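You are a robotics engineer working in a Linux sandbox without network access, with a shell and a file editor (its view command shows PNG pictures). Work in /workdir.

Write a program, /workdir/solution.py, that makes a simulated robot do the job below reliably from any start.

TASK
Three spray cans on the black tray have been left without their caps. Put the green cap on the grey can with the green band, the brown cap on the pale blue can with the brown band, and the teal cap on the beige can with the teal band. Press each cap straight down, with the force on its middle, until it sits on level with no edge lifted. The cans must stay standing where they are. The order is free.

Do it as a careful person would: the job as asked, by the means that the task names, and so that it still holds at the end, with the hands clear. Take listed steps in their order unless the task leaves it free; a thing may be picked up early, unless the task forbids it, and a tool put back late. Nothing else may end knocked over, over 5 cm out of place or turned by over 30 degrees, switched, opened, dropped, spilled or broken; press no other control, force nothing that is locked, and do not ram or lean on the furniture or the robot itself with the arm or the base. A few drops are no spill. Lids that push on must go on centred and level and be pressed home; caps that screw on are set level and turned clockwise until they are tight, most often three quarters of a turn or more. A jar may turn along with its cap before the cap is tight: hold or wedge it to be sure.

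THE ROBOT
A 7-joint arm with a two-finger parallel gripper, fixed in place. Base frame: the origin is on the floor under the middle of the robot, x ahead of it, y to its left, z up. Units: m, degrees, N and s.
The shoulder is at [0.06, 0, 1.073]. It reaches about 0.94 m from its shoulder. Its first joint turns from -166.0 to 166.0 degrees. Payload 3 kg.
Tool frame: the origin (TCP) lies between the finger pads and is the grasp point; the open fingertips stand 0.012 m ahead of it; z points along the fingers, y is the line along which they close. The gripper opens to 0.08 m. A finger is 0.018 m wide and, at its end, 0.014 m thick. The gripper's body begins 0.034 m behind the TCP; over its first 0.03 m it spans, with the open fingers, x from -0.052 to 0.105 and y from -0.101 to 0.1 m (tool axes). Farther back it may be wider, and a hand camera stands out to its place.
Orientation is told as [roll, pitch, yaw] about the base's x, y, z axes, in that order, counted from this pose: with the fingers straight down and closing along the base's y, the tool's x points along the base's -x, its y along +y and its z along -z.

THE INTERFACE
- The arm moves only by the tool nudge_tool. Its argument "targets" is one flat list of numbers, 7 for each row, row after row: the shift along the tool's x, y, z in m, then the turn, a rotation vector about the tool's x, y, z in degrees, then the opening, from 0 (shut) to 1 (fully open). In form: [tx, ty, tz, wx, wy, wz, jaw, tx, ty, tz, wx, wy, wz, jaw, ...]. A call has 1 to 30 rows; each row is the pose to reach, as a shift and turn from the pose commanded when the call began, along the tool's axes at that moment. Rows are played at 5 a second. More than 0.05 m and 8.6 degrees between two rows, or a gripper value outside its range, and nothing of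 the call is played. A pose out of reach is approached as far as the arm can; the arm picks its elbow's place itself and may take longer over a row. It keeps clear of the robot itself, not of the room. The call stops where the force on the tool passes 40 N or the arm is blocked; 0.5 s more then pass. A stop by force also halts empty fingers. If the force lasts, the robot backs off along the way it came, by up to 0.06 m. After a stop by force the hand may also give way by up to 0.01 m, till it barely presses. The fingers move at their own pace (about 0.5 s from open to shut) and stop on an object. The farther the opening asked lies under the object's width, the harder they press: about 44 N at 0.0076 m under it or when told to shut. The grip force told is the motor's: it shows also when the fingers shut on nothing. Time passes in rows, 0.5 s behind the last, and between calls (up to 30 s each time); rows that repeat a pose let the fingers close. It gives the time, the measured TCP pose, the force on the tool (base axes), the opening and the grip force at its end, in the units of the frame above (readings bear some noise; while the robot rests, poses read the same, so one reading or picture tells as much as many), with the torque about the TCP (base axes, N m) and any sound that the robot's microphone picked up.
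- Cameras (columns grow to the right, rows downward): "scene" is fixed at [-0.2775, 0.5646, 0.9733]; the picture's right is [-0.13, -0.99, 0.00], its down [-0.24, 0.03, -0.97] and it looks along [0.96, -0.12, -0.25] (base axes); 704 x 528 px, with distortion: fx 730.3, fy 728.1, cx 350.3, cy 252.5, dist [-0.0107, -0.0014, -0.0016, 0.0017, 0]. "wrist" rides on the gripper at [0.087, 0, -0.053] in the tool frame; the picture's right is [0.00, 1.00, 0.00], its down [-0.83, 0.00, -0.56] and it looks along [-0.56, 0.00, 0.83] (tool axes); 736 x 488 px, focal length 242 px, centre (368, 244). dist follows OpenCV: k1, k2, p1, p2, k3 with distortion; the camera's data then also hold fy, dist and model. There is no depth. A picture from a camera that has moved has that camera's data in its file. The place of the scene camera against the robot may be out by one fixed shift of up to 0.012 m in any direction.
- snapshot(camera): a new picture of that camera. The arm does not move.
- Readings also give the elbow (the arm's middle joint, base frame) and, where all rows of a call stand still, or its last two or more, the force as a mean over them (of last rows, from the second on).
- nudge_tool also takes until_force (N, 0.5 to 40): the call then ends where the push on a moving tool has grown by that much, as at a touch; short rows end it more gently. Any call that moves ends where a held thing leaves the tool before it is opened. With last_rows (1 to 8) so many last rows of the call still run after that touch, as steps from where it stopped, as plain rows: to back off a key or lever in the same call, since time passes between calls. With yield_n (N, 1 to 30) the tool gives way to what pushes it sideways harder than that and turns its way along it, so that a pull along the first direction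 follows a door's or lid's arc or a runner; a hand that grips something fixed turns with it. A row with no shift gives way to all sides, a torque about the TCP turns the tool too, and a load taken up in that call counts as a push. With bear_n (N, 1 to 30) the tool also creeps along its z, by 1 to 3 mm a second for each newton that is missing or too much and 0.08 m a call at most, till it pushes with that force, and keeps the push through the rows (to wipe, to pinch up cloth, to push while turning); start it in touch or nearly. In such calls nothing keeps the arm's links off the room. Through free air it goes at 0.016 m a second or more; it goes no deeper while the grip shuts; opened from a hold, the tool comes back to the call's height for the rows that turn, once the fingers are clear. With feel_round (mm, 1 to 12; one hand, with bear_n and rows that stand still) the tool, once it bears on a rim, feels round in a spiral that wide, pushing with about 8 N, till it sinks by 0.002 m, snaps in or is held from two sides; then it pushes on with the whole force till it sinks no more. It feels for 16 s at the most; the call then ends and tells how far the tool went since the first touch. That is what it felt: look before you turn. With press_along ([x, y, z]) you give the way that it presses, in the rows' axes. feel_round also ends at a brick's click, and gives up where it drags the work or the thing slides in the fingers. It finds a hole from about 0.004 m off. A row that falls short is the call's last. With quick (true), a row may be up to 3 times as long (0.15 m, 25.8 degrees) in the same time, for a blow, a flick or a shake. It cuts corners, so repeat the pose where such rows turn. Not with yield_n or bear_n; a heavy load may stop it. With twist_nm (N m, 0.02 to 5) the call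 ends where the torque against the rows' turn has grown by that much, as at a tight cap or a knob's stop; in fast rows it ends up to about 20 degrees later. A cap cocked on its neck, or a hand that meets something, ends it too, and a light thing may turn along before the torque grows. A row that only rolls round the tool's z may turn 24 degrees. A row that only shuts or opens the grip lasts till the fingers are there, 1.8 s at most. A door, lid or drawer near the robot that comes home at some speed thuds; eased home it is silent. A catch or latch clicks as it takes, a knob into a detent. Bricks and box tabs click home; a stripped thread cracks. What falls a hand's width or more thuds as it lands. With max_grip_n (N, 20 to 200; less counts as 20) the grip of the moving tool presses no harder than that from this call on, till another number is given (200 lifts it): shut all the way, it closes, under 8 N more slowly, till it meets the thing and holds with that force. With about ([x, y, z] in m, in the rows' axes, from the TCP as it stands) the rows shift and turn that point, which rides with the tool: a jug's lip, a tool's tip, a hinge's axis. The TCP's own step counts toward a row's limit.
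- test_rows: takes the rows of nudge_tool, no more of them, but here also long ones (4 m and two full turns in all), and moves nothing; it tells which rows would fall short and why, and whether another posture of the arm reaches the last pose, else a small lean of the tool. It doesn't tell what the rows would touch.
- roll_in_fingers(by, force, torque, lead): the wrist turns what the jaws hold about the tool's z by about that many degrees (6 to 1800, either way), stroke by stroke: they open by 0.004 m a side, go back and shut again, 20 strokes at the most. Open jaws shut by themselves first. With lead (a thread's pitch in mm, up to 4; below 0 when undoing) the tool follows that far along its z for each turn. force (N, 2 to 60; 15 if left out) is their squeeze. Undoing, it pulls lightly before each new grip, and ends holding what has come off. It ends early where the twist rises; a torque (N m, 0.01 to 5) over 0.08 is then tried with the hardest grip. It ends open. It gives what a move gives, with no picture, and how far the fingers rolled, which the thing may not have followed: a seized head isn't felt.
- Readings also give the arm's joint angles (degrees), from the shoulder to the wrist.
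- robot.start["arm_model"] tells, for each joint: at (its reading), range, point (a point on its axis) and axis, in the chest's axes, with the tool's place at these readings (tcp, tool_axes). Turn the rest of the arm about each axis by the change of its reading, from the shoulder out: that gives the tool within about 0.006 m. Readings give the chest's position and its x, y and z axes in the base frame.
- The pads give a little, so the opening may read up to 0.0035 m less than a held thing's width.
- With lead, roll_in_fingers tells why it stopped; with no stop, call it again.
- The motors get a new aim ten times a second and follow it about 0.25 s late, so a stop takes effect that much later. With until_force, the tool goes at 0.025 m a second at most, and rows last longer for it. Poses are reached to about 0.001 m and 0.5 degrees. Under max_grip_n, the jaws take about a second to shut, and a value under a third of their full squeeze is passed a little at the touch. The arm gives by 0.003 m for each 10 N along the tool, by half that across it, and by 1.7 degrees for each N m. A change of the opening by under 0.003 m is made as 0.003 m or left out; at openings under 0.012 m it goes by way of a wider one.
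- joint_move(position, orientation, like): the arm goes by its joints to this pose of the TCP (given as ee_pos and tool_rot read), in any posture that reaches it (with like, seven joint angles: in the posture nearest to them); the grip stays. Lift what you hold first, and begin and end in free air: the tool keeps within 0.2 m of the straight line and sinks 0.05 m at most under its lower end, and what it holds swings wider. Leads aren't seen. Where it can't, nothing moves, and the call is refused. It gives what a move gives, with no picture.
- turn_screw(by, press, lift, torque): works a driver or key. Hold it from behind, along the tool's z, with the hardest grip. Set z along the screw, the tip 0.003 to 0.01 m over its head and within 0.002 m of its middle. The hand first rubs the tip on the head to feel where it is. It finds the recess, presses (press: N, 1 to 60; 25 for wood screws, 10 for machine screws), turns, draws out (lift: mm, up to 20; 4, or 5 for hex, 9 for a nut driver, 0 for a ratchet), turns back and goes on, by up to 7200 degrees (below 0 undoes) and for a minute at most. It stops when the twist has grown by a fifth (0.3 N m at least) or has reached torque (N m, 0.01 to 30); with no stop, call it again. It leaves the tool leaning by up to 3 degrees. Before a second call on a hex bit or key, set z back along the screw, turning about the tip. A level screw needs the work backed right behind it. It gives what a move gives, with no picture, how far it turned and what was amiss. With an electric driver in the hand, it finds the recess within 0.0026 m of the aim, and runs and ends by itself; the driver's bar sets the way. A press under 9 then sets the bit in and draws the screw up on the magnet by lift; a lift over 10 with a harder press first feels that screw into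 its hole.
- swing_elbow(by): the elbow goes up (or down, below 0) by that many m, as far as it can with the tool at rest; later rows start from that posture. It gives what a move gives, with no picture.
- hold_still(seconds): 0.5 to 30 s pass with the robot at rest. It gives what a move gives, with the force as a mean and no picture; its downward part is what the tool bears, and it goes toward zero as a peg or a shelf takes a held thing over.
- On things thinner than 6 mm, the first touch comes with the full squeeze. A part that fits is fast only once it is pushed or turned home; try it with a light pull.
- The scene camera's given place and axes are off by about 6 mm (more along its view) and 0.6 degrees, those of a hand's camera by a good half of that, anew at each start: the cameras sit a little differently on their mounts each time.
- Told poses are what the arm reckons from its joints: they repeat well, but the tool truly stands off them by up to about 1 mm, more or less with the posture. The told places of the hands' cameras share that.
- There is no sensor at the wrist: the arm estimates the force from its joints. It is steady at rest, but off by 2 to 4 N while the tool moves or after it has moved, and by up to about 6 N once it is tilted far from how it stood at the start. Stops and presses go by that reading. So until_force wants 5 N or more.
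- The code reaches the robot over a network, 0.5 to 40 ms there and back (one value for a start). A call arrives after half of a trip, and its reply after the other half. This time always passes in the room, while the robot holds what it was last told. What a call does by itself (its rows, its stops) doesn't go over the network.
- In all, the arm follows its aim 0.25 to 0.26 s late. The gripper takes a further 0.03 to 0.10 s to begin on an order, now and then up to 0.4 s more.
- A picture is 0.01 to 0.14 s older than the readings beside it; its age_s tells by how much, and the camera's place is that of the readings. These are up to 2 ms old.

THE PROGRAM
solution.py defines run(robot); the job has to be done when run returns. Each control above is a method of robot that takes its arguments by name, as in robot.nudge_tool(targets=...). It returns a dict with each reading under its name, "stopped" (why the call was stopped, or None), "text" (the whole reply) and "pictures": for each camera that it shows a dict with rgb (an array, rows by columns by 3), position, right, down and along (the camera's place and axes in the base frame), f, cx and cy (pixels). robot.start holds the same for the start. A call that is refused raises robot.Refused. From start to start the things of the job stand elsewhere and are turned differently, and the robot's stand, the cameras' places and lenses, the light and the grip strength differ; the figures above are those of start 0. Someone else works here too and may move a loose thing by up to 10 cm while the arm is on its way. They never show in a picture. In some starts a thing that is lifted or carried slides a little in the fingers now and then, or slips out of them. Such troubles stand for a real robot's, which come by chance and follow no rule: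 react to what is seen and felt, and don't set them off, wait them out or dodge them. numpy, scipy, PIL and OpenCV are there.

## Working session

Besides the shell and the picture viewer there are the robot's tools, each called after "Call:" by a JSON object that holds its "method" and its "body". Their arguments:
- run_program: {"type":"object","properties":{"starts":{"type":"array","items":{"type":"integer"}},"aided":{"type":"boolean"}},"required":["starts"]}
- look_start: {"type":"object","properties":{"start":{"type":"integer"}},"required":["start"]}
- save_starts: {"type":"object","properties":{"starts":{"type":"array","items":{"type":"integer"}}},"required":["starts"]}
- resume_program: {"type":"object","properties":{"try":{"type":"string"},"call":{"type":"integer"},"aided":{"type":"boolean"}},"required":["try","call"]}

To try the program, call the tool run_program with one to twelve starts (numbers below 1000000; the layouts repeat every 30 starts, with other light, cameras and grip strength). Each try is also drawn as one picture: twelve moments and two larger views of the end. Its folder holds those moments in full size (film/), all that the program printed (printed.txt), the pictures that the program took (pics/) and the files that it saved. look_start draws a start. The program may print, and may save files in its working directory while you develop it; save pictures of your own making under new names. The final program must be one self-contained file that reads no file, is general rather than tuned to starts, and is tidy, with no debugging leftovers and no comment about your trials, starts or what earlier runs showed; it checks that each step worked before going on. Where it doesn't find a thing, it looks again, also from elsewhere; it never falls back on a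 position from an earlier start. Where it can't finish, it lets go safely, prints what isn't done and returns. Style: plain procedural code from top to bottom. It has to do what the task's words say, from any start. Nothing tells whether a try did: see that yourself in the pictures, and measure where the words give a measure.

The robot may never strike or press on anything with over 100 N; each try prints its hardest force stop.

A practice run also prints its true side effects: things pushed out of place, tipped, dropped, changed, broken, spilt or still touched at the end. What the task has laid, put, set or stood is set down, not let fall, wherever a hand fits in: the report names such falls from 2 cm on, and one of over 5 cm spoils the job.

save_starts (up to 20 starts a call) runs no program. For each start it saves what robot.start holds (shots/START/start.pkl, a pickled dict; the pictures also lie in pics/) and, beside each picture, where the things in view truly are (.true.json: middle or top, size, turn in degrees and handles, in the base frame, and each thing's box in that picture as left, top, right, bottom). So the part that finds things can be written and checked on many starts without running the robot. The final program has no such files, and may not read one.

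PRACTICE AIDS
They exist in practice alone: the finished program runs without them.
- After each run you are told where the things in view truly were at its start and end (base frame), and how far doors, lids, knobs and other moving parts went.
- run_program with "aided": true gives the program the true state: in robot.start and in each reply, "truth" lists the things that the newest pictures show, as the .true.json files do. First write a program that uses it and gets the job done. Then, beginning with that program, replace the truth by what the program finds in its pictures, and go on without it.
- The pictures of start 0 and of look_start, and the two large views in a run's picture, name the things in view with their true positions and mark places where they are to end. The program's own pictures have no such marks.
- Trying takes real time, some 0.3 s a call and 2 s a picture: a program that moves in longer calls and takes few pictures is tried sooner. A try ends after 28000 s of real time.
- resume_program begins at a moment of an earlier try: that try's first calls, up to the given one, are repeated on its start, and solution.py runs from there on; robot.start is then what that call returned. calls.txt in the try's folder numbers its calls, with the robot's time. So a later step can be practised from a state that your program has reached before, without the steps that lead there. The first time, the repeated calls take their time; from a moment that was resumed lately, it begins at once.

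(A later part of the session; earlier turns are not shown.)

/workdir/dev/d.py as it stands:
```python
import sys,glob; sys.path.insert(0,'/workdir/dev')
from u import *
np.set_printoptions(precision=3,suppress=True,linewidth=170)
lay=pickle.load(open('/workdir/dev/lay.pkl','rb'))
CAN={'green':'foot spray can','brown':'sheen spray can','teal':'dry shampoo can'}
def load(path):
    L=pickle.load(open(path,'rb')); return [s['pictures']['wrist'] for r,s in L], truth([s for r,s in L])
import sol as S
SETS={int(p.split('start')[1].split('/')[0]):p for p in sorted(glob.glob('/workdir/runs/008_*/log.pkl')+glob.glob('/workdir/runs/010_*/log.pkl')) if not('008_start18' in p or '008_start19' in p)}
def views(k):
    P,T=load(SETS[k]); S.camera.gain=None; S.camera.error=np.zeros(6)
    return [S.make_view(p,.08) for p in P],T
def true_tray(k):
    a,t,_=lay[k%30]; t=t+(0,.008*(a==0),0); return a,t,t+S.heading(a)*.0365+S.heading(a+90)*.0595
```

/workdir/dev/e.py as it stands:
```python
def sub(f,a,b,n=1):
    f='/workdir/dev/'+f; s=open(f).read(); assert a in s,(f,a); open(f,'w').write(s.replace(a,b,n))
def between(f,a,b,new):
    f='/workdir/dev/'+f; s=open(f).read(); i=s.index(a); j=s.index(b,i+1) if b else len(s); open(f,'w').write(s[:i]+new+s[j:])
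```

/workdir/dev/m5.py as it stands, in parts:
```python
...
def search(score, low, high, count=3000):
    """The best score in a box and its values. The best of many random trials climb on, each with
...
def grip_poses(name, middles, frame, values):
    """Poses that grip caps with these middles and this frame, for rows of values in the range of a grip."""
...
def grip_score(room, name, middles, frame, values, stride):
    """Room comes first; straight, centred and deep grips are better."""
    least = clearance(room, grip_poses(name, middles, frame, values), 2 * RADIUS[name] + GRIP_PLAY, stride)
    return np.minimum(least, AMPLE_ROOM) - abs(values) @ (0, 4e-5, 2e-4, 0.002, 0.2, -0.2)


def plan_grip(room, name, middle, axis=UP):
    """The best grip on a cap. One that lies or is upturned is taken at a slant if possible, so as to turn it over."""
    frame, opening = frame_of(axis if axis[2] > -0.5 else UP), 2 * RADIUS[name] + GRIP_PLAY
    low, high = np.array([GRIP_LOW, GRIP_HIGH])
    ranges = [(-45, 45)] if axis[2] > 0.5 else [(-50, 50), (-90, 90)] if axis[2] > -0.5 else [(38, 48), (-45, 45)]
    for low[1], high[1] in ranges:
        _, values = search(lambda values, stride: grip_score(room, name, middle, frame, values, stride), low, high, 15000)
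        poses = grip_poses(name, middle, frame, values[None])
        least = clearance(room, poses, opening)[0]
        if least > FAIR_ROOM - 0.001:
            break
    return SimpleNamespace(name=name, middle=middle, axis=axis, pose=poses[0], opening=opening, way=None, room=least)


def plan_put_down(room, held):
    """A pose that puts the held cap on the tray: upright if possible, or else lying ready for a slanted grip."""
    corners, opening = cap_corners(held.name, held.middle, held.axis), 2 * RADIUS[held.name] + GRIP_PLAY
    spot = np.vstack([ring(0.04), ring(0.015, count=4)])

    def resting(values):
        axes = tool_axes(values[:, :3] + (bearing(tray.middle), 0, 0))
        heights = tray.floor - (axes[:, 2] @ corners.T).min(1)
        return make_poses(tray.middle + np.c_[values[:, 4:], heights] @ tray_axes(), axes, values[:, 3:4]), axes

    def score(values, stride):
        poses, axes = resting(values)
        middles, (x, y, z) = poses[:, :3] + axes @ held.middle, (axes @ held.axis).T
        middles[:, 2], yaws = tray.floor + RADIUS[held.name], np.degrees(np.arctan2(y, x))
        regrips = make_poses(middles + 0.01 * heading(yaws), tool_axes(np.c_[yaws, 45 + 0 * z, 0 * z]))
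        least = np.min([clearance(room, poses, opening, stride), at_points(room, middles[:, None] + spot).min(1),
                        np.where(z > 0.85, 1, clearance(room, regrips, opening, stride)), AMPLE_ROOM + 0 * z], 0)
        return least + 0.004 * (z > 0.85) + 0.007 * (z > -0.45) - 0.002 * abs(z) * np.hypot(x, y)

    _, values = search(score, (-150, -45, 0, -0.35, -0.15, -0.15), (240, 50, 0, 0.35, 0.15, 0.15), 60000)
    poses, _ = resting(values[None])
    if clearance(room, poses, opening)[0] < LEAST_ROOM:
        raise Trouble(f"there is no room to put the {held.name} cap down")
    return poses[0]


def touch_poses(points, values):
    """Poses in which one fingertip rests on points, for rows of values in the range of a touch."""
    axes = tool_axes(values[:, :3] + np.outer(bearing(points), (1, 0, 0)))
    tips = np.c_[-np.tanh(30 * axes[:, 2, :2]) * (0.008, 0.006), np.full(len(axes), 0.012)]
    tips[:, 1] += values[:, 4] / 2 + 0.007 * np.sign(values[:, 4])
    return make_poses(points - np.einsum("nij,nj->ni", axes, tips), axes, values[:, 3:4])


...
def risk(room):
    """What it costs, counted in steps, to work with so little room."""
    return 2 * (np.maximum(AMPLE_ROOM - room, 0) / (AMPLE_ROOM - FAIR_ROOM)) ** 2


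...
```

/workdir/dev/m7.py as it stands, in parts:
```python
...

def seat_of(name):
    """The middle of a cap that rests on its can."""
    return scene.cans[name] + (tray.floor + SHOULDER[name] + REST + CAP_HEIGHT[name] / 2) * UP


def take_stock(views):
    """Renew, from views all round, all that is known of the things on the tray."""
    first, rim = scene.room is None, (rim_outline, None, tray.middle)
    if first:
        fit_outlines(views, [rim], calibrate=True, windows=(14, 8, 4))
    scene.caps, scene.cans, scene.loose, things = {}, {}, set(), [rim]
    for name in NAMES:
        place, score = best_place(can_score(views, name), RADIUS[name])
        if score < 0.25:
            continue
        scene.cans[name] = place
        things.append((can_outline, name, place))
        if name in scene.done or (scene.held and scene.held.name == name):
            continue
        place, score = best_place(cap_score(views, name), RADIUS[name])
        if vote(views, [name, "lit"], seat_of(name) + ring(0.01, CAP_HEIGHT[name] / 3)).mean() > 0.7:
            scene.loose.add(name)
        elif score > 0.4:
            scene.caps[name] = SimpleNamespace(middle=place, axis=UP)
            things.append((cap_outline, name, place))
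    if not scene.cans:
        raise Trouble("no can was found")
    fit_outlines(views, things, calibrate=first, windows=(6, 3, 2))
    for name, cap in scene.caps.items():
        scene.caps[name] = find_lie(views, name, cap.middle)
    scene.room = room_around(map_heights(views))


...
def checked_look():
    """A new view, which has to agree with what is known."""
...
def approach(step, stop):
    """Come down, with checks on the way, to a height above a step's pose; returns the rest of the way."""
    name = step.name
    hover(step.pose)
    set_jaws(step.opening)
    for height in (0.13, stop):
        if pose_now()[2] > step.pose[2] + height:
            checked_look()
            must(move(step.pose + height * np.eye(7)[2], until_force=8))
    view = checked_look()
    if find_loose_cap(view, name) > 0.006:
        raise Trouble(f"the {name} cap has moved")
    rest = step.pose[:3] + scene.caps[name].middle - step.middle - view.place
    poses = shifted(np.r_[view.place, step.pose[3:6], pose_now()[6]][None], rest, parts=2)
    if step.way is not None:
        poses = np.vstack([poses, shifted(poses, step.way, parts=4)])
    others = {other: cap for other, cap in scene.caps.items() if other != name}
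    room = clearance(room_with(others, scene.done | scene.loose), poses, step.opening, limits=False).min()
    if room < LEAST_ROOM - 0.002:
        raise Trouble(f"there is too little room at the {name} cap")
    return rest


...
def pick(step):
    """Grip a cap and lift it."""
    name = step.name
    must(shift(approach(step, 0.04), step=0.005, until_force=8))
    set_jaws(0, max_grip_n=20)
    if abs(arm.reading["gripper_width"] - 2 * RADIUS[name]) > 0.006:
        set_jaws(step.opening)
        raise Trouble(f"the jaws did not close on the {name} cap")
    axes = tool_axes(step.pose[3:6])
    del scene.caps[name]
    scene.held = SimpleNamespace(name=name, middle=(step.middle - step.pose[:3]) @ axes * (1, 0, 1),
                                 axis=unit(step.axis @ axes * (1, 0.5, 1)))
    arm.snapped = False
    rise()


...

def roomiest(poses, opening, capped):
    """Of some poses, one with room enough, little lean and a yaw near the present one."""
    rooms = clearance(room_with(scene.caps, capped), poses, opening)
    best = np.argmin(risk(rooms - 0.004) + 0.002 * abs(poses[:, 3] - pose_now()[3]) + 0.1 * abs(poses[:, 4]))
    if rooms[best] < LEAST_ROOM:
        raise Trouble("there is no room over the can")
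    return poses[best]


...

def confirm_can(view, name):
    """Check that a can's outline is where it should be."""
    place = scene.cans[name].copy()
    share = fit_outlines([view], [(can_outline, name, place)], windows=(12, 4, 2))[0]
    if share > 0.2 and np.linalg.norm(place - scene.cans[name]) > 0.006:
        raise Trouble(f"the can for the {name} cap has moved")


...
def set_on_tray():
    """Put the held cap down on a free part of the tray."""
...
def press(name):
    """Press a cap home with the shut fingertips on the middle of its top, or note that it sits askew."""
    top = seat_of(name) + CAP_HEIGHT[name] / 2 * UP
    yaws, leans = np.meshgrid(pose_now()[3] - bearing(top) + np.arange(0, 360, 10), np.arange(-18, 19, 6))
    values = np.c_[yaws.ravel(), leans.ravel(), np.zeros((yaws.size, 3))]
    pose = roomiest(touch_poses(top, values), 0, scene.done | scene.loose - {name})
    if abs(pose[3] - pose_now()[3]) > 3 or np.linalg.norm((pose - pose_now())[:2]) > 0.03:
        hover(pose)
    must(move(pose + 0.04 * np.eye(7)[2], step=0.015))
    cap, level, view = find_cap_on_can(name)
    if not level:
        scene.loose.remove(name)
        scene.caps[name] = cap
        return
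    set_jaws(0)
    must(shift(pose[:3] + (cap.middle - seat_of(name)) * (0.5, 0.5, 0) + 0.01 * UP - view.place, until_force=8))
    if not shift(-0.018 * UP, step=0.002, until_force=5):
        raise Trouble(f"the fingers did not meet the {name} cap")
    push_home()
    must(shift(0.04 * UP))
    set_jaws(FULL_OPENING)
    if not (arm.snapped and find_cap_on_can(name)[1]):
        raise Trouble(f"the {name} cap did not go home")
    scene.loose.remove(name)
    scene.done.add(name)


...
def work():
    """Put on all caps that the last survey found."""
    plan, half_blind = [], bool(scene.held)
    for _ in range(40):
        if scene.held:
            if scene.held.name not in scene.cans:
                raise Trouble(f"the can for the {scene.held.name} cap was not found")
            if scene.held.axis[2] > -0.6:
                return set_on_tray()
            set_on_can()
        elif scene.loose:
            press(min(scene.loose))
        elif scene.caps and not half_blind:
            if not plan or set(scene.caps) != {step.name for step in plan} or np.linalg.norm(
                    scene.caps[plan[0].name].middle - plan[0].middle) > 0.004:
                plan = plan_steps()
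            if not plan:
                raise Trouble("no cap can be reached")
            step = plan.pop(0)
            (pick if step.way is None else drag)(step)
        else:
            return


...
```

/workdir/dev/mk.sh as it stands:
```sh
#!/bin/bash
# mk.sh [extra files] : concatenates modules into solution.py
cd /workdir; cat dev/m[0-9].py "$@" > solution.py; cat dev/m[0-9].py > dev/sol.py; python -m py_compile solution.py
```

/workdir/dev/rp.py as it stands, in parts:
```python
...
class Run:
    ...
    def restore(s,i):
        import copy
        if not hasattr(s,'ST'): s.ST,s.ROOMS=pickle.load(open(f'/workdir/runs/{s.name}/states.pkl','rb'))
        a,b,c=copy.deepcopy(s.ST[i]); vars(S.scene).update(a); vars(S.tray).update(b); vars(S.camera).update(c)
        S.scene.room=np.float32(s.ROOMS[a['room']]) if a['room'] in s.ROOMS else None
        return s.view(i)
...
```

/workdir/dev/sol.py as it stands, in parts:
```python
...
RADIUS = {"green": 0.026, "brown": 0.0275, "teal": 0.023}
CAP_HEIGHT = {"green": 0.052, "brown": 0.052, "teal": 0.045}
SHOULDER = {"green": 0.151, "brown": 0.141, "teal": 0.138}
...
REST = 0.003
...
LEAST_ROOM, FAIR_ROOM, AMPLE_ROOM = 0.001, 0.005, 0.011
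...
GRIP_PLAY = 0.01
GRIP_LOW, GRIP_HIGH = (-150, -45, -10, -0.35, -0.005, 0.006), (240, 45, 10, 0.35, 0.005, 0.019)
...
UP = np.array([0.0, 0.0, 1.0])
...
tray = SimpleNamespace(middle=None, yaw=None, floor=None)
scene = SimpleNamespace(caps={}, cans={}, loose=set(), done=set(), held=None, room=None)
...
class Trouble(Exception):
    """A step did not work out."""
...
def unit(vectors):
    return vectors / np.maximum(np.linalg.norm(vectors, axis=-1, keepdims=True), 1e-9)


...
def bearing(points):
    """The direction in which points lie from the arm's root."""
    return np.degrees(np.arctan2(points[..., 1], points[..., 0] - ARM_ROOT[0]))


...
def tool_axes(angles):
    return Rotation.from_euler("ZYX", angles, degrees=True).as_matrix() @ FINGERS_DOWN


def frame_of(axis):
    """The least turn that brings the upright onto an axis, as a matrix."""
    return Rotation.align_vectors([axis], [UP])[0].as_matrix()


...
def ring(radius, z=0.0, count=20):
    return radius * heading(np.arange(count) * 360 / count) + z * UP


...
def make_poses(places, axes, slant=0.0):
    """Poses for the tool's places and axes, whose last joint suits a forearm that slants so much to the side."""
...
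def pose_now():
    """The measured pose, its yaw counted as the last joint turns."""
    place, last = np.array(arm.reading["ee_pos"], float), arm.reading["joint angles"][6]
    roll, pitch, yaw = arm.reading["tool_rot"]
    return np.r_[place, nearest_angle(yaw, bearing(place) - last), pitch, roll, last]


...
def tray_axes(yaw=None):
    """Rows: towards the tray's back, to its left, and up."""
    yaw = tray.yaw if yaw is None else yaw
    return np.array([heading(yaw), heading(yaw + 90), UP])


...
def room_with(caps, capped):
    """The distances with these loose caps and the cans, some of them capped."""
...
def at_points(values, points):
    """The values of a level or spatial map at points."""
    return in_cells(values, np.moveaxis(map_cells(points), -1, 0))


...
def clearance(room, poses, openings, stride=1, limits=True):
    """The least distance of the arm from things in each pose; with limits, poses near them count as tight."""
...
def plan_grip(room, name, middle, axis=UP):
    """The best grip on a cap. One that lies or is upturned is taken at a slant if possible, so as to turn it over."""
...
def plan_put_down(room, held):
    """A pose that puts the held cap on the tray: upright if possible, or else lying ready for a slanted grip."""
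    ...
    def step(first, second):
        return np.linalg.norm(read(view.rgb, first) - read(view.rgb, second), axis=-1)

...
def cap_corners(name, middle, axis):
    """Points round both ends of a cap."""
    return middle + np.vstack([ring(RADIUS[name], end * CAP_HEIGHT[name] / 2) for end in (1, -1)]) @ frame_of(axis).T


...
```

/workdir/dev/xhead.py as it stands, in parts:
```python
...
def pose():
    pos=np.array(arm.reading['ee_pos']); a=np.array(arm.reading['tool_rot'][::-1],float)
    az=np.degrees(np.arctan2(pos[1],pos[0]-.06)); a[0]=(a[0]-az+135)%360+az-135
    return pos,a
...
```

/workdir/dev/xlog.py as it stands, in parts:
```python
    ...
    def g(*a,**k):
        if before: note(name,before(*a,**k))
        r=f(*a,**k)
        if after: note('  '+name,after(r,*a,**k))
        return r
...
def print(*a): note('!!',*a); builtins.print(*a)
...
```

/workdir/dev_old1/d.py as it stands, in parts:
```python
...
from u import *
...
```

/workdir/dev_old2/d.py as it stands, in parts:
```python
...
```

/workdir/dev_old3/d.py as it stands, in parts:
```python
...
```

Call:
{"method": "run_program", "body": {"starts": [88], "aided": true}}

```text
start 88: the program crashed; ended at 114 s after 59 calls; force stops 0; side effects: dry shampoo can/cap is still touched; picture: runs/024_start88/film.png
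truly, at the start (base frame, m): foot spray can middle [0.334, 0.528, 0.649], turned -170.0 degrees; sheen spray can middle [0.533, 0.454, 0.644], turned -68.0 degrees; dry shampoo can middle [0.421, 0.486, 0.643], turned 3.0 degrees; dry shampoo can button middle [0.421, 0.486, 0.727], slid to -0.0 (shut 0.0, open 0.003); sheen spray can button middle [0.533, 0.454, 0.73], slid to -0.0 (shut 0.0, open 0.003); foot spray can button middle [0.334, 0.528, 0.74], slid to -0.0 (shut 0.0, open 0.003); dry shampoo can cap middle [0.499, 0.541, 0.588], turned 45.0 degrees; toothbrush middle [0.353, 0.656, 0.664], turned 12.0 degrees
truly, at the end (base frame, m): foot spray can middle [0.334, 0.528, 0.649], turned -170.0 degrees; sheen spray can middle [0.533, 0.454, 0.644], turned -68.0 degrees; dry shampoo can middle [0.421, 0.486, 0.643], turned 3.0 degrees; dry shampoo can cap middle [0.436, 0.578, 0.845], turned -28.0 degrees; dry shampoo can button middle [0.421, 0.486, 0.727], slid to -0.0 (shut 0.0, open 0.003); foot spray can button middle [0.334, 0.528, 0.74], slid to -0.0 (shut 0.0, open 0.003); sun lotion bottle flip lid middle [0.549, 0.694, 0.747], turned to -0.0 degrees (shut 0.0, open 150.0); sheen spray can button middle [0.533, 0.454, 0.73], slid to -0.0 (shut 0.0, open 0.003); foam cleanser bottle pump middle [0.587, 0.65, 0.731], slid to -0.0 (shut 0.0, open 0.014); setting spray can cap middle [0.505, 0.726, 0.719], turned 5.0 degrees; face mist bottle spray button middle [0.401, 0.747, 0.724], slid to -0.0 (shut 0.0, open 0.005); toothbrush middle [0.353, 0.656, 0.664], turned 12.0 degrees; toothbrush middle [0.375, 0.681, 0.664], turned 85.0 degrees; toothbrush middle [0.323, 0.669, 0.664], turned -60.0 degrees; toothbrush middle [0.357, 0.709, 0.664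], turned 157.0 degrees; body oil spray spray button middle [0.652, 0.651, 0.764], slid to -0.0 (shut 0.0, open 0.005)
truly, parts that move: dry shampoo can button slides from 0 (shut) to 3 (open) mm: -0 at the start, -0 to -0 on the way, -0 at the end; sheen spray can button slides from 0 (shut) to 3 (open) mm: -0 at the start, -0 to -0 on the way, -0 at the end; foot spray can button slides from 0 (shut) to 3 (open) mm: -0 at the start, -0 to -0 on the way, -0 at the end; sun lotion bottle flip lid turns from 0 (shut) to 150 (open) degrees: -0 at the start, -0 to -0 on the way, -0 at the end; face mist bottle spray button slides from 0 (shut) to 5 (open) mm: -0 at the start, -0 to -0 on the way, -0 at the end; foam cleanser bottle pump slides from 0 (shut) to 14 (open) mm: -0 at the start, -0 to -0 on the way, -0 at the end; body oil spray spray button slides from 0 (shut) to 5 (open) mm: -0 at the start, -0 to -0 on the way, -0 at the end; leave-in spray spray button slides from 0 (shut) to 5 (open) mm: -0 at the start, -0 to -0 on the way, -0 at the end
there is no room to put the teal cap down
Traceback (most recent call last):
  File "solution.py", line 1443, in run
    try: _run(robot)
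         ~~~~^^^^^^^
  File "solution.py", line 1452, in _run
    survey(); cap=scene.caps[name]; t=tru(name)
                  ~~~~~~~~~~^^^^^^
KeyError: 'teal'
```

```bash
cd /workdir/dev; grep -E "^pick|look" ../runs/024_start88/trace.txt | sed -n 12,19p; cat > t29.py <<'E'
from rp import *
import time
def scan(run,i,name):
  r=Run(run); r.restore(i); caps={n:c for n,c in S.scene.caps.items() if n!=name}; room=S.room_with(caps,S.scene.done); out=[]
  for th in (-180,-135,-90,-70,0,70,90,135):
    ax=np.array([np.sin(np.radians(th)),0,-np.cos(np.radians(th))]); h=NS(name=name,middle=np.array([0,0,.003])-ax*.006*np.sign(120-abs(th)),axis=ax)
    try:
        p=S.plan_put_down(room,h); A=S.tool_axes(p[3:6]); a=A@ax; m=p[:3]+A@h.middle; s='%d: p%.0f t%.0f r%.0f'%(th,p[4],np.degrees(np.arccos(a[2])),1000*S.clearance(room,p[None],.056)[0])
        if -.45<a[2]<.85:
            m[2]=S.tray.floor+S.RADIUS[name]; g=S.plan_grip(room,name,m,S.unit(a*(1,1,0))); s+=' next p%.0f r%.0f'%(g.pose[4],g.room*1000)
        out.append(s)
    except S.Trouble: out.append('%d: none'%th)
  print(run,name,' | '.join(out),flush=True)
if __name__=='__main__':
  from multiprocessing import Pool
  with Pool(2) as P: P.starmap(scan,[('024_start88',13,'teal'),('020_start89',13,'green'),('019_start78',13,'teal'),('020_start86',13,'green'),('019_start80',13,'teal'),('020_start83',13,'brown')])
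E
time python t29.py
```

```text
  look 11
pick teal  r11 [22, 5, 0, -14]
  look 12
  look 13
  look 14
  look 15
  look 16
  look 17
020_start89 green -180: none | -135: none | -90: none | -70: none | 0: p0 t0 r11 | 70: none | 90: none | 135: none
024_start88 teal -180: none | -135: none | -90: none | -70: none | 0: p0 t0 r11 | 70: none | 90: none | 135: none
019_start78 teal -180: none | -135: none | -90: none | -70: none | 0: p0 t0 r11 | 70: none | 90: none | 135: none
020_start86 green -180: none | -135: none | -90: none | -70: none | 0: p-7 t7 r10 | 70: none | 90: none | 135: none
019_start80 teal -180: none | -135: none | -90: none | -70: p-38 t32 r9 | 0: p0 t0 r13 | 70: p39 t31 r5 | 90: none | 135: none
020_start83 brown -180: none | -135: none | -90: none | -70: none | 0: p-0 t0 r13 | 70: none | 90: none | 135: none
real	0m37.482s
user	1m2.358s
sys	0m5.120s
```

```bash
cd /workdir/dev; python - <<'E'
from e import *
between('m5.py','def plan_put_down(','def touch_poses(','''def plan_put_down(room, held):
    """A pose that puts the held cap on a free part of the tray, as near to upright as there is room for."""
    corners, opening = cap_corners(held.name, held.middle, held.axis), 2 * RADIUS[held.name] + GRIP_PLAY
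    spot = np.vstack([ring(0.04), ring(0.015, count=4)])

    def resting(values):
        axes = tool_axes(values[:, :3] + (bearing(tray.middle), 0, 0))
        heights = tray.floor - (axes[:, 2] @ corners.T).min(1)
        return make_poses(tray.middle + np.c_[values[:, 4:], heights] @ tray_axes(), axes, values[:, 3:4]), axes

    def score(values, stride):
        poses, axes = resting(values)
        space = at_points(room, (poses[:, :3] + axes @ held.middle)[:, None] + spot).min(1)
        tilt = np.arccos(np.clip(axes[:, 2] @ held.axis, -1, 1))
        return -risk(clearance(room, poses, opening, stride)) - 0.3 * risk(space) - 4 * tilt

    _, values = search(score, (-150, -50, 0, -0.35, -0.15, -0.15), (240, 50, 0, 0.35, 0.15, 0.15), 60000)
    poses, _ = resting(values[None])
    if clearance(room, poses, opening)[0] < LEAST_ROOM:
        raise Trouble(f"there is no room to put the {held.name} cap down")
    return poses[0]


''')
between('m5.py','def plan_grip(','def plan_put_down(','''def plan_grip(room, name, middle, axis=UP):
    """The best grip on a cap. One that is upturned is taken at a slant if possible, so as to turn it over."""
    frame, opening = frame_of(axis if axis[2] > -0.5 else UP), 2 * RADIUS[name] + GRIP_PLAY
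    low, high = np.array([GRIP_LOW, GRIP_HIGH])
    ranges = [(-45, 45)] if axis[2] > 0.5 else [(-70, 70), (-90, 90)] if axis[2] > -0.5 else [(30, 45), (-45, -20), (-45, 45)]
    for low[1], high[1] in ranges:
        _, values = search(lambda values, stride: grip_score(room, name, middle, frame, values, stride), low, high, 15000)
        poses = grip_poses(name, middle, frame, values[None])
        least = clearance(room, poses, opening)[0]
        if least > FAIR_ROOM:
            break
    return SimpleNamespace(name=name, middle=middle, axis=axis, pose=poses[0], opening=opening, way=None, room=least)


''')
between('m7.py','def seat_of(','def take_stock(','''def seat_of(name, axes=UP):
    """The middle of a cap that rests on its can; of a slanted one, where it is let go to settle there."""
    lift = (RADIUS[name] + 0.025) * np.linalg.norm(axes[..., :2], axis=-1, keepdims=True)
    return scene.cans[name] + (tray.floor + SHOULDER[name] + REST + lift) * UP + CAP_HEIGHT[name] / 2 * axes


''')
between('m7.py','def roomiest(','def confirm_can(','''def roomiest(room, poses, opening, costs):
    """Of some poses, one with room enough, a low cost and a yaw near the present one."""
    rooms = clearance(room, poses, opening)
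    costs = costs + risk(rooms - 0.004) + 0.002 * abs(poses[:, 3] - pose_now()[3])
    if rooms.max() < LEAST_ROOM:
        raise Trouble("there is no room over the can")
    return poses[np.where(rooms < LEAST_ROOM, np.inf, costs).argmin()]


def setting_pose():
    """The pose in which the held cap rests on its can: level, unless the hand cannot lean so far."""
    held, room = scene.held, room_with(scene.caps, scene.done | scene.loose)
    level = frame_of(tool_axes(pose_now()[3:6]) @ held.axis).T @ tool_axes(pose_now()[3:6])
    turns, slants = (part.ravel() for part in np.mgrid[0:360:5, -40:41:5])
    axes = (Rotation.from_rotvec(np.outer(turns, UP), degrees=True).as_matrix() @ level
            @ Rotation.from_rotvec(np.outer(slants, (0, 1, 0)), degrees=True).as_matrix())
    seats = seat_of(held.name, axes @ held.axis)
    beside = at_points(room, seats + CAP_HEIGHT[held.name] / 2 * axes @ held.axis) - RADIUS[held.name]
    return roomiest(room, make_poses(seats - axes @ held.middle, axes), 2 * RADIUS[held.name] + GRIP_PLAY,
                    abs(slants) + risk(beside) * (slants != 0))


''')
sub('m7.py','''        view = checked_look()
        rest = seat_of(name) - view.place - view.axes @ scene.held.middle
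        if np.linalg.norm(rest[:2]) < 0.005 and (view.axes @ scene.held.axis)[2] > np.cos(np.radians(4)):
''','''        axis = tool_axes(pose[3:6]) @ scene.held.axis
        view = checked_look()
        rest = seat_of(name, axis) - view.place - view.axes @ scene.held.middle
        if np.linalg.norm(rest[:2]) < 0.005 and axis @ view.axes @ scene.held.axis > np.cos(np.radians(4)):
''')
sub('m7.py','''    pose = roomiest(touch_poses(top, values), 0, scene.done | scene.loose - {name})''',
'''    room = room_with(scene.caps, scene.done | scene.loose - {name})
    pose = roomiest(room, touch_poses(top, values), 0, 0.1 * abs(values[:, 1]))''')
sub('m7.py','''            if scene.held.axis[2] > -0.6:
                return set_on_tray()
''','''            scene.held.tries += 1
            if scene.held.tries > 2 or scene.held.axis[2] > 0.1:
                return set_on_tray()
''')
sub('m7.py','''axis=unit(step.axis @ axes * (1, 0.5, 1)))''','''axis=unit(step.axis @ axes * (1, 0.5, 1)), tries=0)''')
E
./mk.sh dev/xlog.py; cat > t30.py <<'E'
from rp import *
def scan(run):
  r=Run(run); r.restore(13); out=[]
  for name in S.NAMES:
    S.scene.caps={}; S.scene.done=set(S.NAMES)-{name}; S.scene.loose=set()
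    for th in (-90,-70,-45,45,70,90):
      ax=np.array([np.sin(np.radians(th)),0,-np.cos(np.radians(th))]); S.scene.held=NS(name=name,middle=np.array([0,0,.003])-ax*.008,axis=ax)
      try: p=S.setting_pose(); out.append('%.0f'%np.degrees(np.arccos(min(1,(S.tool_axes(p[3:6])@ax)[2]))))
      except S.Trouble: out.append('x')
    out.append('|')
  print(run,' '.join(out),flush=True)
if __name__=='__main__':
  from multiprocessing import Pool
  with Pool(2) as P: P.map(scan,[p.split('/')[-1] for p in sorted(glob.glob('/workdir/runs/019*')+glob.glob('/workdir/runs/020*'))])
E
time python t30.py; sed -i 's/if -.45<a\[2\]<.85/if 0/' t29.py; python t29.py
```

```text
019_start75 35 15 0 0 15 35 | 35 15 0 0 15 35 | 35 20 0 0 20 35 |
019_start77 40 15 0 0 15 40 | 35 15 0 0 15 35 | 35 20 0 0 20 35 |
019_start78 35 15 0 0 15 35 | 35 15 0 0 15 35 | 35 20 0 0 20 35 |
019_start76 35 15 0 0 15 35 | 35 15 0 0 15 35 | 35 25 15 0 25 35 |
019_start79 x 40 0 0 40 x | 35 15 0 0 15 35 | 35 20 0 0 20 35 |
019_start81 x 35 0 0 40 x | 35 15 0 0 15 35 | 35 20 0 0 20 35 |
019_start80 x 40 0 0 40 x | 35 15 0 0 15 35 | 35 20 0 0 20 35 |
019_start82 35 15 0 0 15 35 | 35 15 0 0 15 35 | 35 20 0 0 20 35 |
020_start83 35 15 0 0 15 35 | 35 15 0 0 15 35 | 35 25 10 15 25 35 |
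020_start85 35 15 0 0 15 40 | 35 15 0 0 15 35 | 35 20 0 0 20 35 |
020_start84 40 30 10 5 40 x | 35 15 0 0 15 35 | 35 20 0 0 20 35 |
020_start86 35 15 0 0 15 35 | 35 15 0 0 15 35 | 35 20 0 0 20 35 |
020_start87 35 15 0 0 15 35 | 35 15 0 0 15 35 | 35 25 10 15 25 35 |
020_start89 35 15 0 0 15 35 | 35 15 0 0 15 35 | 35 15 0 0 20 35 |
020_start88 35 15 0 0 15 35 | 35 15 0 0 15 35 | 35 20 0 0 20 35 |
020_start89 green -180: p16 t164 r10 | -135: p-12 t123 r11 | -90: p-7 t83 r10 | -70: p-12 t58 r11 | 0: p0 t0 r11 | 70: p15 t55 r11 | 90: p11 t79 r10 | 135: p18 t117 r9
024_start88 teal -180: p25 t155 r10 | -135: p-24 t111 r11 | -90: p-26 t64 r11 | -70: p-26 t44 r11 | 0: p-0 t0 r11 | 70: p26 t44 r11 | 90: p26 t64 r11 | 135: p24 t111 r11
019_start78 teal -180: p21 t159 r9 | -135: p-14 t121 r11 | -90: p-17 t73 r6 | -70: p-20 t50 r9 | 0: p-0 t0 r11 | 70: p22 t48 r10 | 90: p19 t71 r6 | 135: p16 t119 r10
020_start86 green -180: p-11 t169 r9 | -135: p-12 t123 r9 | -90: p-11 t79 r9 | -70: p-11 t59 r9 | 0: p-4 t4 r10 | 70: p17 t53 r10 | 90: p0 t90 r10 | 135: p25 t110 r6
019_start80 teal -180: p-35 t145 r10 | -135: p-33 t102 r10 | -90: p-38 t52 r9 | -70: p-36 t34 r10 | 0: p-0 t0 r11 | 70: p25 t45 r11 | 90: p25 t65 r10 | 135: p22 t113 r10
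020_start83 brown -180: p17 t163 r10 | -135: p-13 t122 r11 | -90: p-8 t82 r10 | -70: p-13 t57 r11 | 0: p0 t0 r13 | 70: p20 t50 r10 | 90: p17 t73 r10 | 135: p18 t117 r11
real	0m10.434s
user	0m16.477s
sys	0m1.444s
```

```bash
cd /workdir; ls; ls dev; wc -l dev/m?.py solution.py
```

```text
__pycache__
dev
dev_old1
dev_old2
dev_old3
pics
runs
sheet.py
shots
solution.py
start0
br.sh
d.py
e.py
feas.py
feas2.py
head.py
hist.py
inhand.py
k.py
lay.pkl
lay.py
m0.py
m1.py
m2.py
m3.py
m4.py
m5.py
m6.py
m7.py
mk.sh
mkds.py
model.py
moved.py
old_m5.txt
rp.py
sol.py
t1.py
t10.py
t11.py
t12.py
t13.py
t14.py
t15.py
t16.py
t17.py
t2.py
t20.py
t21.py
t22.py
t23.py
t24.py
t25.py
t26.py
t27.py
t28.py
t29.py
t3.py
t30.py
t4.py
t5.py
t6.py
t7.py
t8.py
t9.py
tr.sh
u.py
v.py
x1.py
x2.py
x3.py
x4.py
xhead.py
xlog.py
    74 dev/m0.py
   198 dev/m1.py
   113 dev/m2.py
   157 dev/m3.py
   108 dev/m4.py
   250 dev/m5.py
   105 dev/m6.py
   393 dev/m7.py
  1450 solution.py
  2848 total
```

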